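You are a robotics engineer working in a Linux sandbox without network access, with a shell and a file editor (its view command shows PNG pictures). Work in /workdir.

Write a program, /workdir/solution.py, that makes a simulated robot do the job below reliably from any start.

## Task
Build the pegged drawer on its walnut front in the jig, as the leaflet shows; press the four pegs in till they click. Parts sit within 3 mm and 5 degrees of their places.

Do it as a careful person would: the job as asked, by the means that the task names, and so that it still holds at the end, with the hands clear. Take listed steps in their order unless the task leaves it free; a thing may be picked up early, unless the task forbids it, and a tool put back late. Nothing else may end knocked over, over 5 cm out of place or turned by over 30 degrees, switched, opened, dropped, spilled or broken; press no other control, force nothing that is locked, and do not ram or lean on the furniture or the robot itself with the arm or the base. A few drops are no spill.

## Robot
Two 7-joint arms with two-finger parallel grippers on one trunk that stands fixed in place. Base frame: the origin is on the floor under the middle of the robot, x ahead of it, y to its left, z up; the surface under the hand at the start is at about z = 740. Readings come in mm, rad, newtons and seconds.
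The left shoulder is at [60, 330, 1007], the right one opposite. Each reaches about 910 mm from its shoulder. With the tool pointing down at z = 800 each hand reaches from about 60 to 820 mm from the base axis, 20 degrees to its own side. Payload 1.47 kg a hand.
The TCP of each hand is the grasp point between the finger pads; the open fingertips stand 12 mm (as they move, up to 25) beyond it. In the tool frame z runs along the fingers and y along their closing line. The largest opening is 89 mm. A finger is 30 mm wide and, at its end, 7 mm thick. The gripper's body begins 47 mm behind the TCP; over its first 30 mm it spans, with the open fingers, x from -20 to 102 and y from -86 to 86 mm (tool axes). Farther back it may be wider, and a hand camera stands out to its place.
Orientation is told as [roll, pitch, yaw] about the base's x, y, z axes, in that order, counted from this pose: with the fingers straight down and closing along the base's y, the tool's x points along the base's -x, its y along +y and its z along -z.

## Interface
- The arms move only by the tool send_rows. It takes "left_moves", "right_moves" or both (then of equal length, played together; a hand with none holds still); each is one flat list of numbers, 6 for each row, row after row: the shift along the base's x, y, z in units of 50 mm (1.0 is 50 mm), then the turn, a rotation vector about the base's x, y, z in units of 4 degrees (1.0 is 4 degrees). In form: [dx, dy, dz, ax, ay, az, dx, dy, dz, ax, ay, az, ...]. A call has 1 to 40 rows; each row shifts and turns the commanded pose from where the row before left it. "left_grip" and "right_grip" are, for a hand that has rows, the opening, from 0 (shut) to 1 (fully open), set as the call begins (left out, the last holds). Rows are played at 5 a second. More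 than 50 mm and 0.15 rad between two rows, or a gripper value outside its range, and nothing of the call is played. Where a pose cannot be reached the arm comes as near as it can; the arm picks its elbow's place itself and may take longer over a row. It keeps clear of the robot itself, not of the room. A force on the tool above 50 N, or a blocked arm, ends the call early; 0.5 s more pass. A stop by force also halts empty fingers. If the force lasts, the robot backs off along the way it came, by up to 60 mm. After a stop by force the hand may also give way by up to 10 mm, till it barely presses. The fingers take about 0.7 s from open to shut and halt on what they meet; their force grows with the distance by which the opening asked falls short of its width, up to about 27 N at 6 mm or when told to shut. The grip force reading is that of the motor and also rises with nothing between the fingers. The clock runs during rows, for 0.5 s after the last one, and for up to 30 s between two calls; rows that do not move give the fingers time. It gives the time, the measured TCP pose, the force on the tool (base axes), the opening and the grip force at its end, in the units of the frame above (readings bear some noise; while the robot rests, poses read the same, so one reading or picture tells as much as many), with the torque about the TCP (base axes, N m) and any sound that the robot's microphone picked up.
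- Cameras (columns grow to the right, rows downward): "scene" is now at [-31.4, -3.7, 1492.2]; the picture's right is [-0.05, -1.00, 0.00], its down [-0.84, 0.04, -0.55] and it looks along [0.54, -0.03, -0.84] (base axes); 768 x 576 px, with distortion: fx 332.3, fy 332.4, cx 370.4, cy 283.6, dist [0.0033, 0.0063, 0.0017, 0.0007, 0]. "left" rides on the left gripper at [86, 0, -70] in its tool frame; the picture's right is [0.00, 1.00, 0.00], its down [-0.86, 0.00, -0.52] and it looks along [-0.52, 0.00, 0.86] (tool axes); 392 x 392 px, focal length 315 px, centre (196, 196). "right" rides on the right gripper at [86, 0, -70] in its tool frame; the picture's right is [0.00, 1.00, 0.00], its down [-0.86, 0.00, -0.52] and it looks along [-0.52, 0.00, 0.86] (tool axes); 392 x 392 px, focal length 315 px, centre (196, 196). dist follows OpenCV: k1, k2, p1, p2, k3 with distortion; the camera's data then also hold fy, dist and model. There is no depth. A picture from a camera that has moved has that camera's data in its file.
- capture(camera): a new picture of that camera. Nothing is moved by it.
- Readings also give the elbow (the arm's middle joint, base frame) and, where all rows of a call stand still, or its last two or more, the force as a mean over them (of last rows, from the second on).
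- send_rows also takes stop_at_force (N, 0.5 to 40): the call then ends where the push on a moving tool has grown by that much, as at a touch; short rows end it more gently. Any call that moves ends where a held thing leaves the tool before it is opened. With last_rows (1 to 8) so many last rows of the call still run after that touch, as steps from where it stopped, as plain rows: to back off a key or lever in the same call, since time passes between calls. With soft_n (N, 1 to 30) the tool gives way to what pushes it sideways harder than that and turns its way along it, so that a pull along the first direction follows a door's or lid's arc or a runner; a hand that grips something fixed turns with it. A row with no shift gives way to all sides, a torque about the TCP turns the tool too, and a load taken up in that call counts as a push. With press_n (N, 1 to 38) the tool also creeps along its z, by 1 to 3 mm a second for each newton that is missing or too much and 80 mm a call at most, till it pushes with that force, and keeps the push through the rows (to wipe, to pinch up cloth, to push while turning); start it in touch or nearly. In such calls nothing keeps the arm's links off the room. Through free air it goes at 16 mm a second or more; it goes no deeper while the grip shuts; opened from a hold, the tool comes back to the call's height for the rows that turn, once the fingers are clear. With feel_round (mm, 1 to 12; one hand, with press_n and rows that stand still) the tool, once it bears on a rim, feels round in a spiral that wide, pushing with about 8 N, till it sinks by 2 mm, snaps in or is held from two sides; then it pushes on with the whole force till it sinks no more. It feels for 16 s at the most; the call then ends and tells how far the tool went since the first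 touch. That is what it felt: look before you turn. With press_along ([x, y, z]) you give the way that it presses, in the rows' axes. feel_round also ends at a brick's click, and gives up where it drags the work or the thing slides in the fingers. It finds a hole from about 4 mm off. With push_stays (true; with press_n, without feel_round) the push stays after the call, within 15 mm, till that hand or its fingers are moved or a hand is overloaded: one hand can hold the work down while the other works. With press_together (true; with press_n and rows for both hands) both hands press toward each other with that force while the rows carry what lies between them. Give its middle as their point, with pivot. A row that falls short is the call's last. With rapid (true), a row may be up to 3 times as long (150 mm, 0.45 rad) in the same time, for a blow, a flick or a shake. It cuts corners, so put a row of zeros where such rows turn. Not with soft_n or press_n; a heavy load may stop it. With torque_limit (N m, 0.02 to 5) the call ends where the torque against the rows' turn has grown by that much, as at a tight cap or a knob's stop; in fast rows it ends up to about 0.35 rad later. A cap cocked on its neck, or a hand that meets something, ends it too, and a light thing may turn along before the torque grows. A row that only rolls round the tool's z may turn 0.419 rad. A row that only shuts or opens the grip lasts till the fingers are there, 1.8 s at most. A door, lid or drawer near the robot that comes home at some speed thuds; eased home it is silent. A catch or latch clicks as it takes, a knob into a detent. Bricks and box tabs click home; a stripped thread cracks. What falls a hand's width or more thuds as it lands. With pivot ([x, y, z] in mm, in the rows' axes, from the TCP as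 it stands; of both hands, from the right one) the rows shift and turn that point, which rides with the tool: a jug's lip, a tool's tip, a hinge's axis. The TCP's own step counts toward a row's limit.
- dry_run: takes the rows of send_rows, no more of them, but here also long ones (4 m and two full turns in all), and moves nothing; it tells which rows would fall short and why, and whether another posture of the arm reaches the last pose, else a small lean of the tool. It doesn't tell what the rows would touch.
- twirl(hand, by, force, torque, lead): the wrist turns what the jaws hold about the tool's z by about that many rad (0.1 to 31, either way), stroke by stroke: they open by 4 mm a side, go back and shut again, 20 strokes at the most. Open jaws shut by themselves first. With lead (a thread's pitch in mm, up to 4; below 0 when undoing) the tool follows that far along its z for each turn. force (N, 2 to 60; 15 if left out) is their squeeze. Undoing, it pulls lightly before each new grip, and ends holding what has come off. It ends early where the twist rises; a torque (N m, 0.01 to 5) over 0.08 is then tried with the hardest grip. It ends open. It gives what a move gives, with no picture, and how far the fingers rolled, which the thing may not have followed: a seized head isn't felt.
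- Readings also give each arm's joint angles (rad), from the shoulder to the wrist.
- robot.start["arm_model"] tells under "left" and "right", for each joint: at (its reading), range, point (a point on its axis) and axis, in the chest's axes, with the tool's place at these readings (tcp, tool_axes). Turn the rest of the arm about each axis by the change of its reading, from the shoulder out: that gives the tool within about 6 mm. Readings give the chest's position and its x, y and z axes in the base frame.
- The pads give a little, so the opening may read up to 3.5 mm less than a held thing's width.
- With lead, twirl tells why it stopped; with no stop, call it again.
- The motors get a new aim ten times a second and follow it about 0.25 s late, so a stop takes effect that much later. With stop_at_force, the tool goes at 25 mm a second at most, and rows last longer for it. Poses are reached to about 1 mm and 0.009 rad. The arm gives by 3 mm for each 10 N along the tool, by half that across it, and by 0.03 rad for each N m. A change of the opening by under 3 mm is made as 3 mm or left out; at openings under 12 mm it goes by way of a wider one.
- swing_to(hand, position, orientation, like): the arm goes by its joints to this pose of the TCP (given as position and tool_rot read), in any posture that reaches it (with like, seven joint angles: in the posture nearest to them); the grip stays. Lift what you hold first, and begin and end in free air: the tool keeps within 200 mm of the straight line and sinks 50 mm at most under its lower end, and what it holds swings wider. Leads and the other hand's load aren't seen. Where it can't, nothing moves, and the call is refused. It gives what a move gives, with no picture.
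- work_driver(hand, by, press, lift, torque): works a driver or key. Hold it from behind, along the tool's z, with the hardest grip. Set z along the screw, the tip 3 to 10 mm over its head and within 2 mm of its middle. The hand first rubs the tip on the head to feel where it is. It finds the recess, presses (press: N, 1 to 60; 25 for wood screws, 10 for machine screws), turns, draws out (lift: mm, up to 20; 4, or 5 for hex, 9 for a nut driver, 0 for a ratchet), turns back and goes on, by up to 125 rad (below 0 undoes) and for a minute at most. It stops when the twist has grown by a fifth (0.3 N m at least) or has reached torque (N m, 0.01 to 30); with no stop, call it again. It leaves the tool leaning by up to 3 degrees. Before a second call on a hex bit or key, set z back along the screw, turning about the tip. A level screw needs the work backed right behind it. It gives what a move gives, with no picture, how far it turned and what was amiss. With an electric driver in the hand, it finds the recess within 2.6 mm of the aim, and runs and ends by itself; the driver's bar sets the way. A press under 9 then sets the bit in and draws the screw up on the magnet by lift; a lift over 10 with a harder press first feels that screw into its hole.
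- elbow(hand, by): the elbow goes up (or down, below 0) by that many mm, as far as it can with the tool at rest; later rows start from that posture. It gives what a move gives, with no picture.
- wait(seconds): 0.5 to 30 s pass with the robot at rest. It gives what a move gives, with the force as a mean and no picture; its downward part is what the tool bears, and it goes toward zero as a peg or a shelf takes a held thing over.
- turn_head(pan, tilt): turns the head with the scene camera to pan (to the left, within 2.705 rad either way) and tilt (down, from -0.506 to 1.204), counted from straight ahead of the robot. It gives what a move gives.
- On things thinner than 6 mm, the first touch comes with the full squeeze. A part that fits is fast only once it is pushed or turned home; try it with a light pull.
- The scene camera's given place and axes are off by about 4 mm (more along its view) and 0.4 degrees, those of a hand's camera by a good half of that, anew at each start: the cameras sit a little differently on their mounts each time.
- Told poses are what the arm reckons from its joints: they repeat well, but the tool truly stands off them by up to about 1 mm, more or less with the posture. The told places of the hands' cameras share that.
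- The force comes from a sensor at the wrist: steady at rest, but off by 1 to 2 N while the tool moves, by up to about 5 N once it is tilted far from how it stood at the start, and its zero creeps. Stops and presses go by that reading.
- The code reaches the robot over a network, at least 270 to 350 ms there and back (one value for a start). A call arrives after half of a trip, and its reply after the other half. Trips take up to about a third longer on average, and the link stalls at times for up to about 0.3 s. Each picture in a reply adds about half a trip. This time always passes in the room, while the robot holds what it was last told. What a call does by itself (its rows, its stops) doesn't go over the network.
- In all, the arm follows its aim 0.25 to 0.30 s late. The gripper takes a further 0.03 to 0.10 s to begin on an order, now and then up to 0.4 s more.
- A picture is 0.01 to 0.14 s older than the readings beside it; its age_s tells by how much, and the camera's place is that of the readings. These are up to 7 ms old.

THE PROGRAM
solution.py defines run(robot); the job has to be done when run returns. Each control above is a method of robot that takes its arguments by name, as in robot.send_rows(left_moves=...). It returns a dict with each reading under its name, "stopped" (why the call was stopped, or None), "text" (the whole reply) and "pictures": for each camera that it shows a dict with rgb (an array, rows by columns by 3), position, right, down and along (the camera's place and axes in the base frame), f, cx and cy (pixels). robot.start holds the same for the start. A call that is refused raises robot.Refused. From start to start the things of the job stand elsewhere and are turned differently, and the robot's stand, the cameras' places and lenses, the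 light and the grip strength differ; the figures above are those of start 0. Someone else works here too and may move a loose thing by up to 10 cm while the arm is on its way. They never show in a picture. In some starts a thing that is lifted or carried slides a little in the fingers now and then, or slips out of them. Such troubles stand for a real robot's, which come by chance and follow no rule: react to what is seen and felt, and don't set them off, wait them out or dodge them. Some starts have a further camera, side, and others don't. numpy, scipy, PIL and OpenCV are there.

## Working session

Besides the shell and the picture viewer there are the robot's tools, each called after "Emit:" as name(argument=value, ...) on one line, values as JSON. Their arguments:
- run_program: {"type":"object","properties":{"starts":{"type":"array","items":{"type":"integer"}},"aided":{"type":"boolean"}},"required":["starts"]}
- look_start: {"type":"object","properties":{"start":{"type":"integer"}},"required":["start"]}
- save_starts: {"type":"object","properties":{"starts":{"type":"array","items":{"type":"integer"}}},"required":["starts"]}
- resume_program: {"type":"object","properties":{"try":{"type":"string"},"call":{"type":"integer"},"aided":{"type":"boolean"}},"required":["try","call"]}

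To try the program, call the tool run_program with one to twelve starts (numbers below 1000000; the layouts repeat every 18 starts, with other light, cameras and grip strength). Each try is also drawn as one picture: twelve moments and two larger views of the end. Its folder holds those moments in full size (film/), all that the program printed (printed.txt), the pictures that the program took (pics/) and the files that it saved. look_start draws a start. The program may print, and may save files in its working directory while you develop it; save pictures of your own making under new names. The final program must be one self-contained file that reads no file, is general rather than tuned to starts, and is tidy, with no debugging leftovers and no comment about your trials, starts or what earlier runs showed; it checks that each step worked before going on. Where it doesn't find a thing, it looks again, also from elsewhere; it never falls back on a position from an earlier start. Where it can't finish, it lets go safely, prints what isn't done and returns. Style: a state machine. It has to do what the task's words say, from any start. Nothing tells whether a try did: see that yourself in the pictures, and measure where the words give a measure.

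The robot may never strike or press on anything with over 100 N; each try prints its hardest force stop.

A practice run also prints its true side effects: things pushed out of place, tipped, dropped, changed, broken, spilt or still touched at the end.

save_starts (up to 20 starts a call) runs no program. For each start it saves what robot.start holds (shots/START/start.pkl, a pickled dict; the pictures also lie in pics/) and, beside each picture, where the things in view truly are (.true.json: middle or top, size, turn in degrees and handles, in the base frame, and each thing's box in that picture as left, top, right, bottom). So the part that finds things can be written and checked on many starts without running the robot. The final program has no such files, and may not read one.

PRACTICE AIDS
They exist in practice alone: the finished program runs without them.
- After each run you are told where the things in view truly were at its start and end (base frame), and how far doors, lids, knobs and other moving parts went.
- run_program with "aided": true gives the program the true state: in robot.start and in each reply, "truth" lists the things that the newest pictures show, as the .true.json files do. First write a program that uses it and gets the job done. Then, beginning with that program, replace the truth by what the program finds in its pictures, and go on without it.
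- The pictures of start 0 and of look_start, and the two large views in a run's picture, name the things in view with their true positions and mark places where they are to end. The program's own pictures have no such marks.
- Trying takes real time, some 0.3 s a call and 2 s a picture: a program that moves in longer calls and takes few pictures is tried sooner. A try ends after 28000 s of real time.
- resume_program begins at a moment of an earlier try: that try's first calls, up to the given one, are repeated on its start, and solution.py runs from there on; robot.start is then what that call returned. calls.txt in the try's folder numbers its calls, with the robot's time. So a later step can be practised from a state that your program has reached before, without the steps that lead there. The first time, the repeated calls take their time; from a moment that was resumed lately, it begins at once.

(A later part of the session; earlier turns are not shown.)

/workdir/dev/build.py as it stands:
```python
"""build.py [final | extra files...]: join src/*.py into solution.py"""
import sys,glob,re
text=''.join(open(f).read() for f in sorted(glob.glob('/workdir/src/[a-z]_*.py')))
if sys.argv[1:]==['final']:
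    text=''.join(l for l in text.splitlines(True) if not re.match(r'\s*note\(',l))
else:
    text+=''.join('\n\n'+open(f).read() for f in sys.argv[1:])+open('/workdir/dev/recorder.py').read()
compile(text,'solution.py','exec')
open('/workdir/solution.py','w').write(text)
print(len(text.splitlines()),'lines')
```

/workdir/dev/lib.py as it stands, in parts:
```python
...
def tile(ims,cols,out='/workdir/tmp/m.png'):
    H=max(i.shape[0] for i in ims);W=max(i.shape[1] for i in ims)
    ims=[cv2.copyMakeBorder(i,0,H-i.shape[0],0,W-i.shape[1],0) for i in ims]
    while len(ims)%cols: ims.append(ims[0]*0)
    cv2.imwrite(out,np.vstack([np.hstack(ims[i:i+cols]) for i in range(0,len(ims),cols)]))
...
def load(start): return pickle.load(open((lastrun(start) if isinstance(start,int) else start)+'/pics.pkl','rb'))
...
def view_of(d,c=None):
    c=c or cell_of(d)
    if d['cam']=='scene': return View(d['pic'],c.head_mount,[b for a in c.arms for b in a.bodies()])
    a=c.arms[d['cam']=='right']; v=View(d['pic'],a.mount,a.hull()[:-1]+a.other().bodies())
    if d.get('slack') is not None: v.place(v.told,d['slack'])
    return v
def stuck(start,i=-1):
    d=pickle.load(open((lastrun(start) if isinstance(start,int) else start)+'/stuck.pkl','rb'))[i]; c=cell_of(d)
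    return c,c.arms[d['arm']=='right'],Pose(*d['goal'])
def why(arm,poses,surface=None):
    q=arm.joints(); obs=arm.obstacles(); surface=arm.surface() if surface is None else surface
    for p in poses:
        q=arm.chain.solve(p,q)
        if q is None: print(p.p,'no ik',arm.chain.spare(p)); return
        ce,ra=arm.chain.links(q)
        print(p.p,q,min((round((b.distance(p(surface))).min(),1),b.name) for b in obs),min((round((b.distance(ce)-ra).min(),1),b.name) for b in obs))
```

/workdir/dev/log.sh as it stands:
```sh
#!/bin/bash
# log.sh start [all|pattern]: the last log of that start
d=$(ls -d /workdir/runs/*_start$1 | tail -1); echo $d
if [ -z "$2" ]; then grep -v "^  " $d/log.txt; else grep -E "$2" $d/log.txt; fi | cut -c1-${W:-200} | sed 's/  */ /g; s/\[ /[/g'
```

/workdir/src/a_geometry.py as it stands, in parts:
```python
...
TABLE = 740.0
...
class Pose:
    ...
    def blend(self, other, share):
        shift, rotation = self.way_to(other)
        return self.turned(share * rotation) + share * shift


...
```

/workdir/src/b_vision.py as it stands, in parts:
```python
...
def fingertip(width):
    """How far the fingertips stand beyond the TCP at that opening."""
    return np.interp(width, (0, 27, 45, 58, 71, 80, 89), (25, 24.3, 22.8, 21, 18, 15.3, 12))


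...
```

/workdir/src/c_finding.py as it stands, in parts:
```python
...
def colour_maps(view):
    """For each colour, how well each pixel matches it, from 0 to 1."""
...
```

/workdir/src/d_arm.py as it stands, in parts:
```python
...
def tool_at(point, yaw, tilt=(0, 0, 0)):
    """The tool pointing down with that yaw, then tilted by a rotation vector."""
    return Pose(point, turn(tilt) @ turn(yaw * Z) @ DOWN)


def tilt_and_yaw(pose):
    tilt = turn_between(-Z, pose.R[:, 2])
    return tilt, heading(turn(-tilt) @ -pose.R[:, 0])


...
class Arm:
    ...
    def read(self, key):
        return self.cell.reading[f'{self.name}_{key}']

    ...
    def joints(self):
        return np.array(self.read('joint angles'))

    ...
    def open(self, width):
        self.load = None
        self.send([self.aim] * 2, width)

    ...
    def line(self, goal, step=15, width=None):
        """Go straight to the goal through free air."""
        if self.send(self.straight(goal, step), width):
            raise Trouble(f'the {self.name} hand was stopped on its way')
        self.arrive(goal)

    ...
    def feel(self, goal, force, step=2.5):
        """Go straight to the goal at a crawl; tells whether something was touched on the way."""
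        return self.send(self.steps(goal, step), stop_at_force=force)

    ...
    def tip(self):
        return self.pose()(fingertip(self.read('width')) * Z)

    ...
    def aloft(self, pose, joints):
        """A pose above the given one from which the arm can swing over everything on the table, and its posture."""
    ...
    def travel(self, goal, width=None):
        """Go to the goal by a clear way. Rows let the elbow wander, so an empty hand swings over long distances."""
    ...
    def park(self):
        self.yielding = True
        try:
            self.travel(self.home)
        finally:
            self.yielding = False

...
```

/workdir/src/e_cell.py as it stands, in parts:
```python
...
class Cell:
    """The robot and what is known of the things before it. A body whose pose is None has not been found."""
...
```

View /workdir/tmp/m.png

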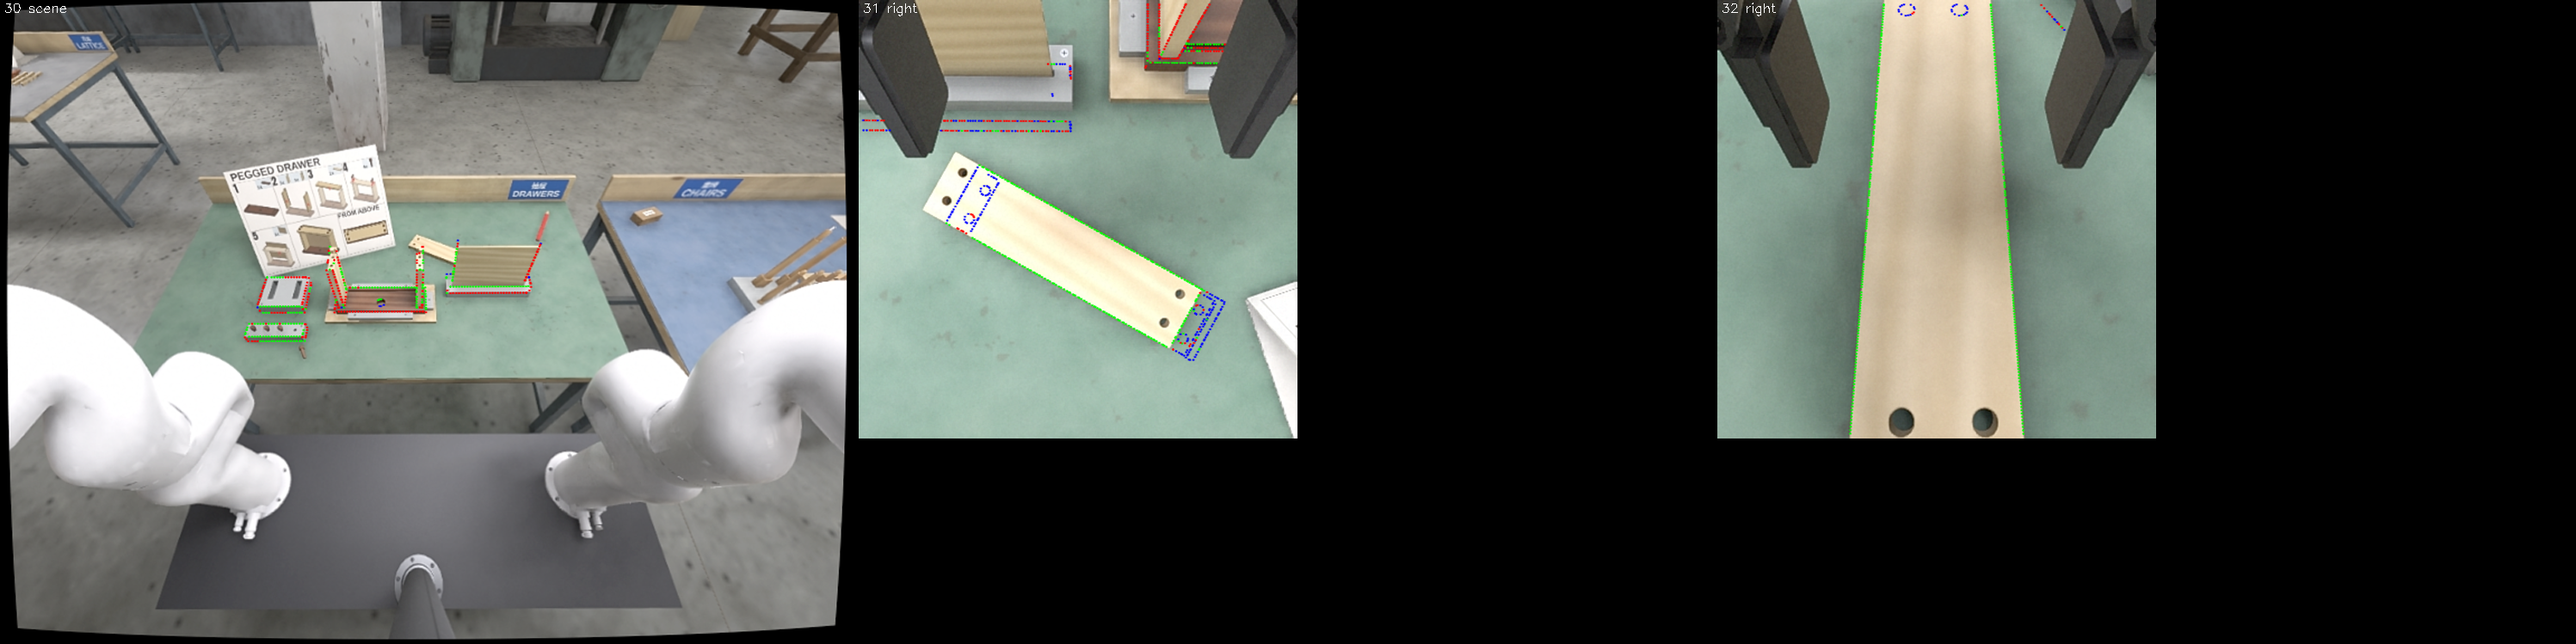

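```bash
cd /workdir; cat > dev/x_touch.py <<'E'
def run(robot):
    cell = Cell(robot); arm = cell.arms[0]
    cell.arms[1].park()
    for width in (26, 0, 70):
        for tilt in (0, 10, 20, 30, 45, 60, -20, -40):
            if width != 26 and tilt not in (0, 30): continue
            pose = tool_at((0, 0, 0), -90, tilt * X)
            pose = pose + (np.array([280, 90, 770]) - pose(fingertip(width) * Z))
            try: arm.travel(pose, width)
            except Trouble as t: print(width, tilt, t); continue
            arm.feel(pose - 45 * Z, 4, 2)
            print(width, tilt, 'tip centre over table %.1f' % (arm.tip()[2] - TABLE), arm.read('wrist_force'), arm.read('width'), np.round(arm.pose().R[:, 1], 2))
            arm.line(pose)
E
python3 dev/build.py dev/x_touch.py; cat > tmp/a.py <<'E'
exec(open('/workdir/dev/lib.py').read())
P=load(4); ims=[]
for i in (31,32):
    v=view_of(P[i]); m=colour_maps(v); im=np.zeros(v.image.shape)
    for k,c in dict(mat=(0,90,0),grey=(200,200,200),maple=(0,220,255),walnut=(0,0,255),red=(255,0,255)).items(): im+=m[k][...,None]*c
    ims+=[v.image[:,:,::-1].astype(np.uint8),im.astype(np.uint8)]
    print(v.image[150:260:20,200])
tile(ims,4)
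E
python3 tmp/a.py; W=150 dev/log.sh 4 | head -14
```

```text
2042 lines
[[253. 247. 204.]
 [255. 230. 187.]
 [255. 229. 189.]
 [101. 124. 111.]
 [119. 148. 131.]
 [126. 157. 140.]]
[[194. 173. 139.]
 [186. 166. 135.]
 [178. 159. 129.]
 [175. 156. 127.]
 [178. 159. 129.]
 [190. 168. 138.]]
/workdir/runs/030_start4
spot jig [522.77 95.99 740. 0. 0. 0. ] 0.68
spot bottom stand [572.77 -214.01 740. 0. 0. 0. ] 0.87
spot side stand [557.77 370.99 740. 0. 0. 0. ] 0.91
spot leaflet [664.77 256.99 740. 0. 0. 12. ] 0.82
spot rack [422.77 370.99 740. 0. 0. 0. ] 0.85
refit leaflet [680.95 249.66 739.74 -5.03 29.69 18.81] 0.78 170
calibrated left [530.79 100.18 768.94 0.01 0.01 0.23] [0.26 1.16 1.54 -0.05 0.02 -0.17] 0.92
calibrated right [529.94 100.36 770.32 0.04 0.02 -0.47] [0.34 -1.12 -0.03 -0.08 -0.16 0.2 ] 0.95
head [-7.39 -10.99 4.99 0.02 -0.02 0.2 ]
refit side stand [566.28 375.43 740. 0. -0. 0.12] 0.95 75
refit bottom stand [598.27 -209.27 740. -0. -0. 0.1 ] 0.86 73
refit rack [433.86 375.66 740. -0. -0. 0.05] 0.92 78
refit leaflet [696.77 260.81 739.74 -4.9 29.71 18.3 ] 0.69 190
```

Emit:
run_program(starts=[10])

```text
start 10: the program ran to its end; ended at 106 s after 54 calls; force stops 0; side effects: none; picture: runs/031_start10/film.png
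truly, at the start (base frame, mm): left maple side middle [465.0, 265.0, 832.0], turned -90.0 degrees; right maple side middle [465.0, 195.0, 831.0], turned -90.0 degrees; housed maple back middle [349.0, -430.0, 748.0], turned -127.0 degrees; sliding plywood bottom middle [478.0, -360.0, 835.0], turned -90.0 degrees; button peg middle [330.0, 284.0, 763.0], turned -90.0 degrees; button peg middle [330.0, 248.0, 763.0], turned -90.0 degrees; button peg middle [330.0, 212.0, 763.0], turned -90.0 degrees; button peg middle [330.0, 176.0, 763.0], turned -90.0 degrees; leaflet middle [694.0, 199.0, 873.0], turned -81.0 degrees; grooved drawer front middle [430.0, -50.0, 761.0], turned -90.0 degrees
truly, at the end (base frame, mm): left maple side middle [465.0, 265.0, 832.0], turned -90.0 degrees; right maple side middle [465.0, 195.0, 831.0], turned -90.0 degrees; housed maple back middle [349.0, -430.0, 748.0], turned -127.0 degrees; sliding plywood bottom middle [478.0, -360.0, 835.0], turned -90.0 degrees; button peg middle [330.0, 284.0, 763.0], turned -90.0 degrees; button peg middle [330.0, 248.0, 763.0], turned -90.0 degrees; button peg middle [330.0, 212.0, 763.0], turned -90.0 degrees; button peg middle [330.0, 176.0, 763.0], turned -90.0 degrees; grooved drawer front middle [430.0, -50.0, 761.0], turned -90.0 degrees; leaflet middle [694.0, 199.0, 873.0], turned -81.0 degrees
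26 0 tip centre over table 0.7 [0.1, -0.1, 0.7] 26.0 [ 1. -0.  0.]
26 10 tip centre over table 3.3 [0.0, -0.1, 0.4] 26.0 [ 1.  0. -0.]
26 20 tip centre over table 5.9 [0.1, 0.0, 0.9] 26.0 [ 1.   -0.    0.01]
26 30 tip centre over table 7.9 [0.1, -0.4, 0.5] 26.0 [ 1.  0. -0.]
26 45 tip centre over table 11.2 [0.1, 0.1, 0.7] 26.0 [1. 0. 0.]
26 60 the left hand has no clear way
26 -20 tip centre over table 5.7 [0.1, 0.5, 0.7] 26.0 [ 1. -0. -0.]
26 -40 tip centre over table 10.0 [0.0, 0.0, 0.2] 26.0 [1.   0.01 0.  ]
0 0 tip centre over table -0.9 [-0.5, 0.1, 1.3] 0.0 [ 1. -0.  0.]
0 30 tip centre over table 7.0 [0.1, -0.1, 0.4] 0.0 [1. 0. 0.]
70 0 tip centre over table 0.6 [0.2, -0.4, 0.6] 69.9 [ 1. -0.  0.]
70 30 tip centre over table 8.1 [-0.3, -0.3, 0.8] 69.9 [ 1.  0. -0.]
cpu 2 s, 0 pictures, 40 moves
```

View /workdir/tmp/m.png

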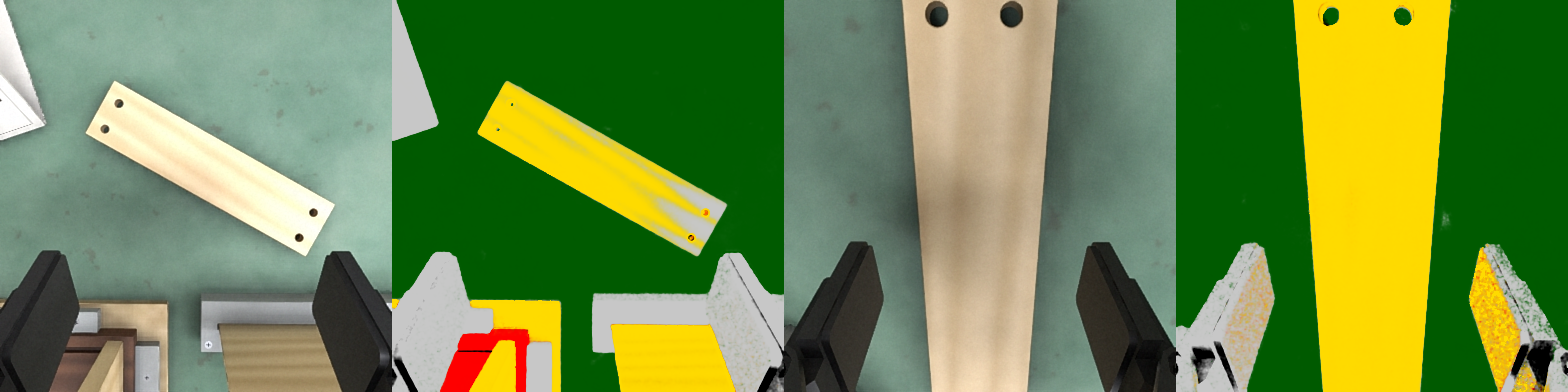

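```bash
cd /workdir; cat > tmp/a.py <<'E'
exec(open('/workdir/dev/lib.py').read())
c,arm,goal=stuck('/workdir/runs/030_start11',0)
for a in c.arms:
    print(a.name,a.pose().p,tilt_and_yaw(a.pose()),a.joints())
    g=a.aloft(a.pose(),a.joints())[0]
    why(a,[a.pose().blend(g,s) for s in (0,0.3,0.6,1)])
E
python3 tmp/a.py; grep -n "plan peg" -A8 runs/030_start11/log.txt | tail -12 | cut -c1-170| sed 's/  */ /g; s/\[ /[/g'
```

```text
left [ 417.3  108.  1003.5] (array([-0.6 ,  1.04,  0.  ]), np.float64(-150.00035076524952)) [-0.61 -0.37  1.02  2.11  0.34  1.26  0.79]
[ 417.3  108.  1003.5] [-0.61 -0.37  1.02  2.11  0.34  1.26  0.79] (np.float64(21.8), 'peg') (np.float64(-12.3), 'right')
[ 417.3   108.   1023.45] [-0.62 -0.39  1.    2.06  0.35  1.33  0.78] (np.float64(41.2), 'peg') (np.float64(-8.5), 'right')
[ 417.3  108.  1043.4] [-0.63 -0.4   1.    2.01  0.36  1.39  0.77] (np.float64(52.9), 'right') (np.float64(-1.1), 'right')
[ 417.3  108.  1070. ] [-0.65 -0.4   0.99  1.93  0.35  1.46  0.78] (np.float64(63.3), 'right') (np.float64(11.8), 'right')
right [ 332.8  106.1 1011.2] (array([ -0.1 , -44.81,   0.  ]), np.float64(0.043735366381748804)) [ 0.94 -0.03  0.33  2.13 -0.91  1.   -1.37]
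[ 332.8  106.1 1011.2] [ 0.94 -0.03  0.33  2.13 -0.91  1.   -1.37] (np.float64(32.7), 'left') (np.float64(-17.7), 'left')
[ 332.8   106.1  1028.84] [ 0.92 -0.05  0.33  2.08 -0.78  1.02 -1.5 ] (np.float64(24.6), 'left') (np.float64(-26.9), 'left')
[ 332.8   106.1  1046.48] [ 0.9  -0.06  0.32  2.02 -0.66  1.05 -1.62] (np.float64(5.9), 'left') (np.float64(-40.3), 'left')
[ 332.8  106.1 1070. ] [ 0.88 -0.06  0.32  1.92 -0.52  1.13 -1.75] (np.float64(-23.2), 'left') (np.float64(-40.9), 'left')
205- send l t=371.2 p=[329.9 261.6 825.2] tilt=[-0.3 0.3] yaw=59.8 F=[0.1, -0.4, -0.6] w=25.7 q=[0.1 -0.4 0.2 2.9 0.1 0.7 -1.9] 
206- send l t=373.5 p=[329.9 261. 795.1] tilt=[-0.3 0.3] yaw=59.8 F=[0.2, -0.2, -0.6] w=25.7 q=[0.1 -0.3 0.2 2.9 0.1 0.5 -1.9] 
--
260:plan peg left 4.43 [0. 0. 51. 173.87 46.59 0. ]
261- send r t=446.5 p=[486.1 -145.1 1070.5] tilt=[14.7 26.6] yaw=160.6 F=[0.4, 0.3, -0.5] w=88.9 q=[0.2 0.3 0. 1.4 0.4 1.8 0.6] 
262- swing r t=450.2 p=[332.7 106.4 1070.3] tilt=[0.1 -30.2] yaw=-0.1 F=[0.5, 0.2, -0.3] w=88.9 q=[0.9 -0.1 0.3 1.9 -0.5 1.1 -1.7] 
263- send r t=452.1 p=[332.4 106.3 1010.9] tilt=[-0.2 -44.8] yaw=-0.0 F=[0.3, 0.2, -0.3] w=88.9 q=[0.9 -0. 0.3 2.1 -0.9 1. -1.4] 
264- send l t=454.9 p=[328.9 332.9 824.9] tilt=[-0.3 -0.1] yaw=60.1 F=[-0.2, -0.2, -0.5] w=25.7 q=[-0. -0.4 0. 2.9 0. 0.7 -2.1] 
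265- pic 56 left t=455
266-refit peg [329.54 333.43 743.99 0.03 0. -150.02] 0.72 50
267-coloured peg 1.00 27
268- send l t=456.6 p=[328.7 333.8 825.2] tilt=[-0.3 -0.2] yaw=60.0 F=[-0.2, -0.1, -0.7] w=25.7 q=[-0. -0.4 0. 2.9 0. 0.7 -2.1] 
```

```bash
cd /workdir && ls && ls dev src && wc -l src/*.py && cat src/a_geometry.py
```

```text
dev
pics
runs
shots
solution.py
src
start0
tmp
dev:
base.py
build.py
collect.py
ed.py
geo.py
layout.py
lib.py
log.sh
mont.py
pic.py
recorder.py
truth.py
x_scan.py
x_settle.py
x_touch.py

src:
a_geometry.py
b_vision.py
c_finding.py
d_arm.py
e_cell.py
f_job.py
g_run.py
  278 src/a_geometry.py
  250 src/b_vision.py
  125 src/c_finding.py
  466 src/d_arm.py
  278 src/e_cell.py
  477 src/f_job.py
  110 src/g_run.py
 1984 total
"""Build the pegged drawer on its front in the jig.

The parts are found in the head camera's picture and then measured by fitting their edges in the
pictures of the hand cameras. While one hand seats a part, the other one watches the joint.
Lengths are in mm and forces in N; angles are in degrees unless a name says rad.
"""
import enum
import functools
import itertools

import cv2
import numpy as np
from scipy.optimize import least_squares
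from scipy.spatial import cKDTree
from scipy.spatial.transform import Rotation

X, Y, Z = np.eye(3)
TABLE = 740.0


class Trouble(Exception):
    """A step did not work as planned."""


# ---------------------------------------------------------------- geometry

def norm(vector):
    return np.linalg.norm(vector, axis=-1)


def unit(vector):
    return vector / np.maximum(norm(vector), 1e-9)[..., None]


def turn(vector):
    """The rotation matrix of a rotation vector in degrees."""
    return Rotation.from_rotvec(np.radians(vector)).as_matrix()


def turn_of(matrix):
    return np.degrees(Rotation.from_matrix(matrix).as_rotvec())


def turn_between(a, b):
    """The shortest rotation vector that takes direction a to direction b."""
    axis = np.cross(a, b)
    return unit(axis) * np.degrees(np.arctan2(norm(axis), np.dot(a, b)))


def angle_between(a, b):
    return np.degrees(np.arctan2(norm(np.cross(a, b)), np.dot(a, b)))


def heading(vector):
    return np.degrees(np.arctan2(vector[1], vector[0]))


def level(angle):
    """The level direction with that heading."""
    return turn(angle * Z) @ X


def wrap(angle):
    return (angle + 180) % 360 - 180


def span(half, step):
    count = int(round(half / step))
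    return np.arange(-count, count + 1) * step


class Pose:
    """A rigid placement with origin p and axes R. Calling it places points; adding shifts it."""

    def __init__(self, p=(0, 0, 0), R=None):
        self.p = np.array(p, float)
        self.R = np.eye(3) if R is None else np.array(R, float)

    def __call__(self, points):
        return np.asarray(points, float) @ self.R.T + self.p

    def __matmul__(self, other):
        return Pose(self(other.p), self.R @ other.R)

    def __add__(self, shift):
        return Pose(self.p + shift, self.R)

    def __sub__(self, shift):
        return Pose(self.p - shift, self.R)

    def local(self, points):
        return (np.asarray(points, float) - self.p) @ self.R

    def inverse(self):
        return Pose(-self.p @ self.R, self.R.T)

    def turned(self, vector, about=None):
        about = self.p if about is None else about
        R = turn(vector)
        return Pose(about + R @ (self.p - about), R @ self.R)

    def stepped(self, step, frame):
        """This pose after a shift and turn (six numbers) along and about the axes of frame."""
        return self.turned(frame.R @ step[3:], frame.p) + frame.R @ step[:3]

    def way_to(self, other):
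        return other.p - self.p, turn_of(other.R @ self.R.T)

    def near(self, other, shift, angle):
        way = self.way_to(other)
        return norm(way[0]) <= shift and norm(way[1]) <= angle

    def blend(self, other, share):
        shift, rotation = self.way_to(other)
        return self.turned(share * rotation) + share * shift


def placed(point, yaw=0.0):
    return Pose(point, turn(yaw * Z))


def lattice(low, high, step):
    """Points on the faces of a box, at most step apart."""
    marks = [np.linspace(a, b, int(np.ceil((b - a) / step)) + 1) for a, b in zip(low, high)]
    points = np.stack(np.meshgrid(*marks), -1).reshape(-1, 3)
    return points[((points == low) | (points == high)).any(1)]


def circle(centre, radius):
    """Points and tangents of a level circle."""
    angles = np.linspace(0, 2 * np.pi, int(5 * radius), endpoint=False)
    out = np.stack([np.cos(angles), np.sin(angles), 0 * angles], 1)
    return centre + radius * out, np.cross(Z, out)


class Block:
    """A box (x0, x1, y0, y1, z0, z1) with disjoint boxes cut from it and holes (x, y, z, radius).

    Edges where the function vague is true are not looked for in pictures.
    """

    def __init__(self, box, cuts=(), holes=(), vague=None):
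        self.vague = vague
        self.boxes = np.array([box, *cuts], float).reshape(-1, 3, 2)
        self.low, self.high = self.boxes[0].T
        self.holes = np.array(holes, float).reshape(-1, 4)
        self.sampled = None

    def solid(self, points):
        within = ((points[..., None, :] > self.boxes[..., 0]) & (points[..., None, :] < self.boxes[..., 1])).all(-1)
        return within[..., 0] & ~within[..., 1:].any(-1)

    def edges(self, eye):
        """Points and tangents along the sharp edges."""
        if self.sampled is None:
            marks = [np.unique(self.boxes[:, k]) for k in range(3)]
            pieces = [circle(hole[:3], hole[3]) for hole in self.holes]
            for k in range(3):
                along, first, second = np.roll(np.eye(3), -k, 0)
                steps = np.arange(self.low[k] + 0.53, self.high[k], 1.0)[:, None] * along
                for a, b in itertools.product(marks[(k + 1) % 3], marks[(k + 2) % 3]):
                    points = steps + a * first + b * second
                    filled = sum(self.solid(points + 0.01 * (i * first + j * second)).astype(int)
                                 for i in (-1, 1) for j in (-1, 1))
                    points = points[filled % 2 == 1]
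                    pieces.append((points, 0 * points + along))
            points, tangents = (np.vstack(piece) for piece in zip(*pieces))
            sharp = ~self.vague(*points.T) if self.vague else slice(None)
            self.sampled = points[sharp], tangents[sharp]
        return self.sampled

    def skin(self, step):
        return lattice(self.low, self.high, step)

    def passage(self, points, eye):
        """How far the sight line from each point to the eye runs through the material."""
        rays = eye - points
        rays = np.where(abs(rays) < 1e-9, 1e-9, rays)
        cross = (self.boxes[None] - points[:, None, :, None]) / rays[:, None, :, None]
        inside = (cross.max(3).min(2).clip(0, 1) - cross.min(3).max(2).clip(0, 1)).clip(0)
        return (inside[:, 0] - inside[:, 1:].sum(1)) * norm(rays)

    def distance(self, points):
        out = np.maximum(self.low - points, points - self.high)
        return norm(out.clip(0)) + out.max(-1).clip(None, 0)


class Turned:
    """A solid of revolution about z, given by the (z, radius) corners of its profile."""

    def __init__(self, profile, rims):
        self.heights, self.radii = np.array(profile, float).T
        self.low = np.array([-self.radii.max(), -self.radii.max(), self.heights[0]])
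        self.high = np.array([self.radii.max(), self.radii.max(), self.heights[-1]])
        self.rims = [circle(self.heights[i] * Z, self.radii[i]) for i in rims]

    def radius(self, height):
        return np.interp(height, self.heights, self.radii, left=0, right=0)

    def edges(self, eye):
        """Points and tangents along the rims and along the outline as the eye sees it."""
        heights = np.arange(self.low[2] + 0.5, self.high[2], 1.0)
        heights = heights[abs(self.radius(heights + 0.4) - self.radius(heights - 0.4)) < 0.1]
        across = self.radius(heights)[:, None] * unit(np.cross(Z, eye))
        pieces = self.rims + [(heights[:, None] * Z + way * across, 0 * across + Z) for way in (-1, 1)]
        return tuple(np.vstack(piece) for piece in zip(*pieces))

    def skin(self, step):
        heights = np.linspace(self.low[2], self.high[2], int((self.high[2] - self.low[2]) / step) + 2)
        return np.vstack([heights[:, None] * Z + self.radius(heights)[:, None] * level(way) for way in range(0, 360, 45)])

    def passage(self, points, eye):
        rays = unit(eye - points)
        reach = norm(self.high - self.low) / 2
        nearest = (((self.low + self.high) / 2 - points) * rays).sum(1)
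        steps = nearest[:, None] + span(reach, 0.5)
        trail = points[:, None] + steps[..., None] * rays[:, None]
        return 0.5 * ((norm(trail[..., :2]) < self.radius(trail[..., 2]) - 0.1) & (steps > 0)).sum(1)

    def distance(self, points):
        height = points[..., 2].clip(self.low[2], self.high[2])
        return np.hypot((norm(points[..., :2]) - self.radius(height)).clip(0), points[..., 2] - height)


class Body:
    """A shape at a pose."""

    def __init__(self, name, shape, pose=None):
        self.name, self.shape, self.pose = name, shape, pose
        self.rest = None    # the pose at which a part was last seen to sit in the drawer

    def middle(self):
        return self.pose((self.shape.low + self.shape.high) / 2)

    def corners(self):
        return self.pose(list(itertools.product(*zip(self.shape.low, self.shape.high))))

    def size(self):
        return norm(self.shape.high - self.shape.low)

    def upright(self):
        return self.pose.R[2, 2] > 0.95

    def distance(self, points):
        return self.shape.distance(self.pose.local(points))


# ---------------------------------------------------------------- the drawer's parts
# Each part's axes are those of the finished drawer: x toward the grooves, y along the front, z up.

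PITCH = 107.5               # from the drawer's middle to the middle of a side
HOUSING_DEPTH = 9.0
SHOULDER = 161.0            # the height of a side under the back
PEG_LENGTH, PEG_SHANK = 38.0, 28.0
PEG_ROWS = (-15.0, 13.5)    # the pegs' places along x, from the middle of the front

FRONT = Block((-42, 42, -125, 125, -18, 0),
              [(-28.4, 38.4, way * PITCH - 7.9, way * PITCH + 7.9, -HOUSING_DEPTH, 0) for way in (-1, 1)]
              + [(26.1, 31.9, 7.9 - PITCH, PITCH - 7.9, -6, 0)], [(-12, 0, 0, 12)], lambda x, y, z: z < -9.5)
SIDES = {way: Block((-33, 33, -7.5, 7.5, 0, 171),
                    [(-33, 21, -7.5, 7.5, SHOULDER, 171), (21, 27, *sorted((-7.5 * way, -1.5 * way)), 0, 171)],
                    [(row - 5, 0, SHOULDER, 4.3) for row in PEG_ROWS]) for way in (1, -1)}
BACK = Block((-29, 29, -122, 122, -15, 0),
             [(-25.6, 29, way * PITCH - 8.1, way * PITCH + 8.1, -15, -10) for way in (-1, 1)],
             [(row + 3, way * PITCH, z, 4.3) for row in PEG_ROWS for way in (-1, 1) for z in (0, -10)])
BOTTOM = Block((-2.5, 2.5, -105.5, 105.5, -89, 89), vague=lambda x, y, z: (abs(y) > 100) & (z < -83))
PEG = Turned([(0, 3), (1.5, 4), (PEG_SHANK, 4), (PEG_SHANK + 0.01, 6.5), (37, 6.5), (PEG_LENGTH, 5.5)], rims=(0, 3, 5))

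# The fixtures have their origins on the table. The leaflet's origin is the middle of its foot.
JIG = Block((-66, 66, -155, 155, 0, 12))
JIG_BARS = [Block((-62, 62, -90, 90, 12, 24)), Block((-30, 30, -145, 145, 12, 24))]
SIDE_STAND = Block((-59, 47, -61.5, 61.5, 0, 30))
BOTTOM_STAND = Block((-24, 24, -120, 120, 0, 30))
RACK_HOLES = (-54, -18, 18, 54)
RACK = Block((-20, 20, -75.5, 75.5, 0, 24), holes=[(0, y, 24, 4.3) for y in RACK_HOLES])
LEAFLET = Block((0, 4, -210, 210, 0, 306))
RAIL = Block((-4, 30, -700, 700, 0, 110))
LEAFLET_PROP = Block((110, 193, -210, 210, 0, 190))
```

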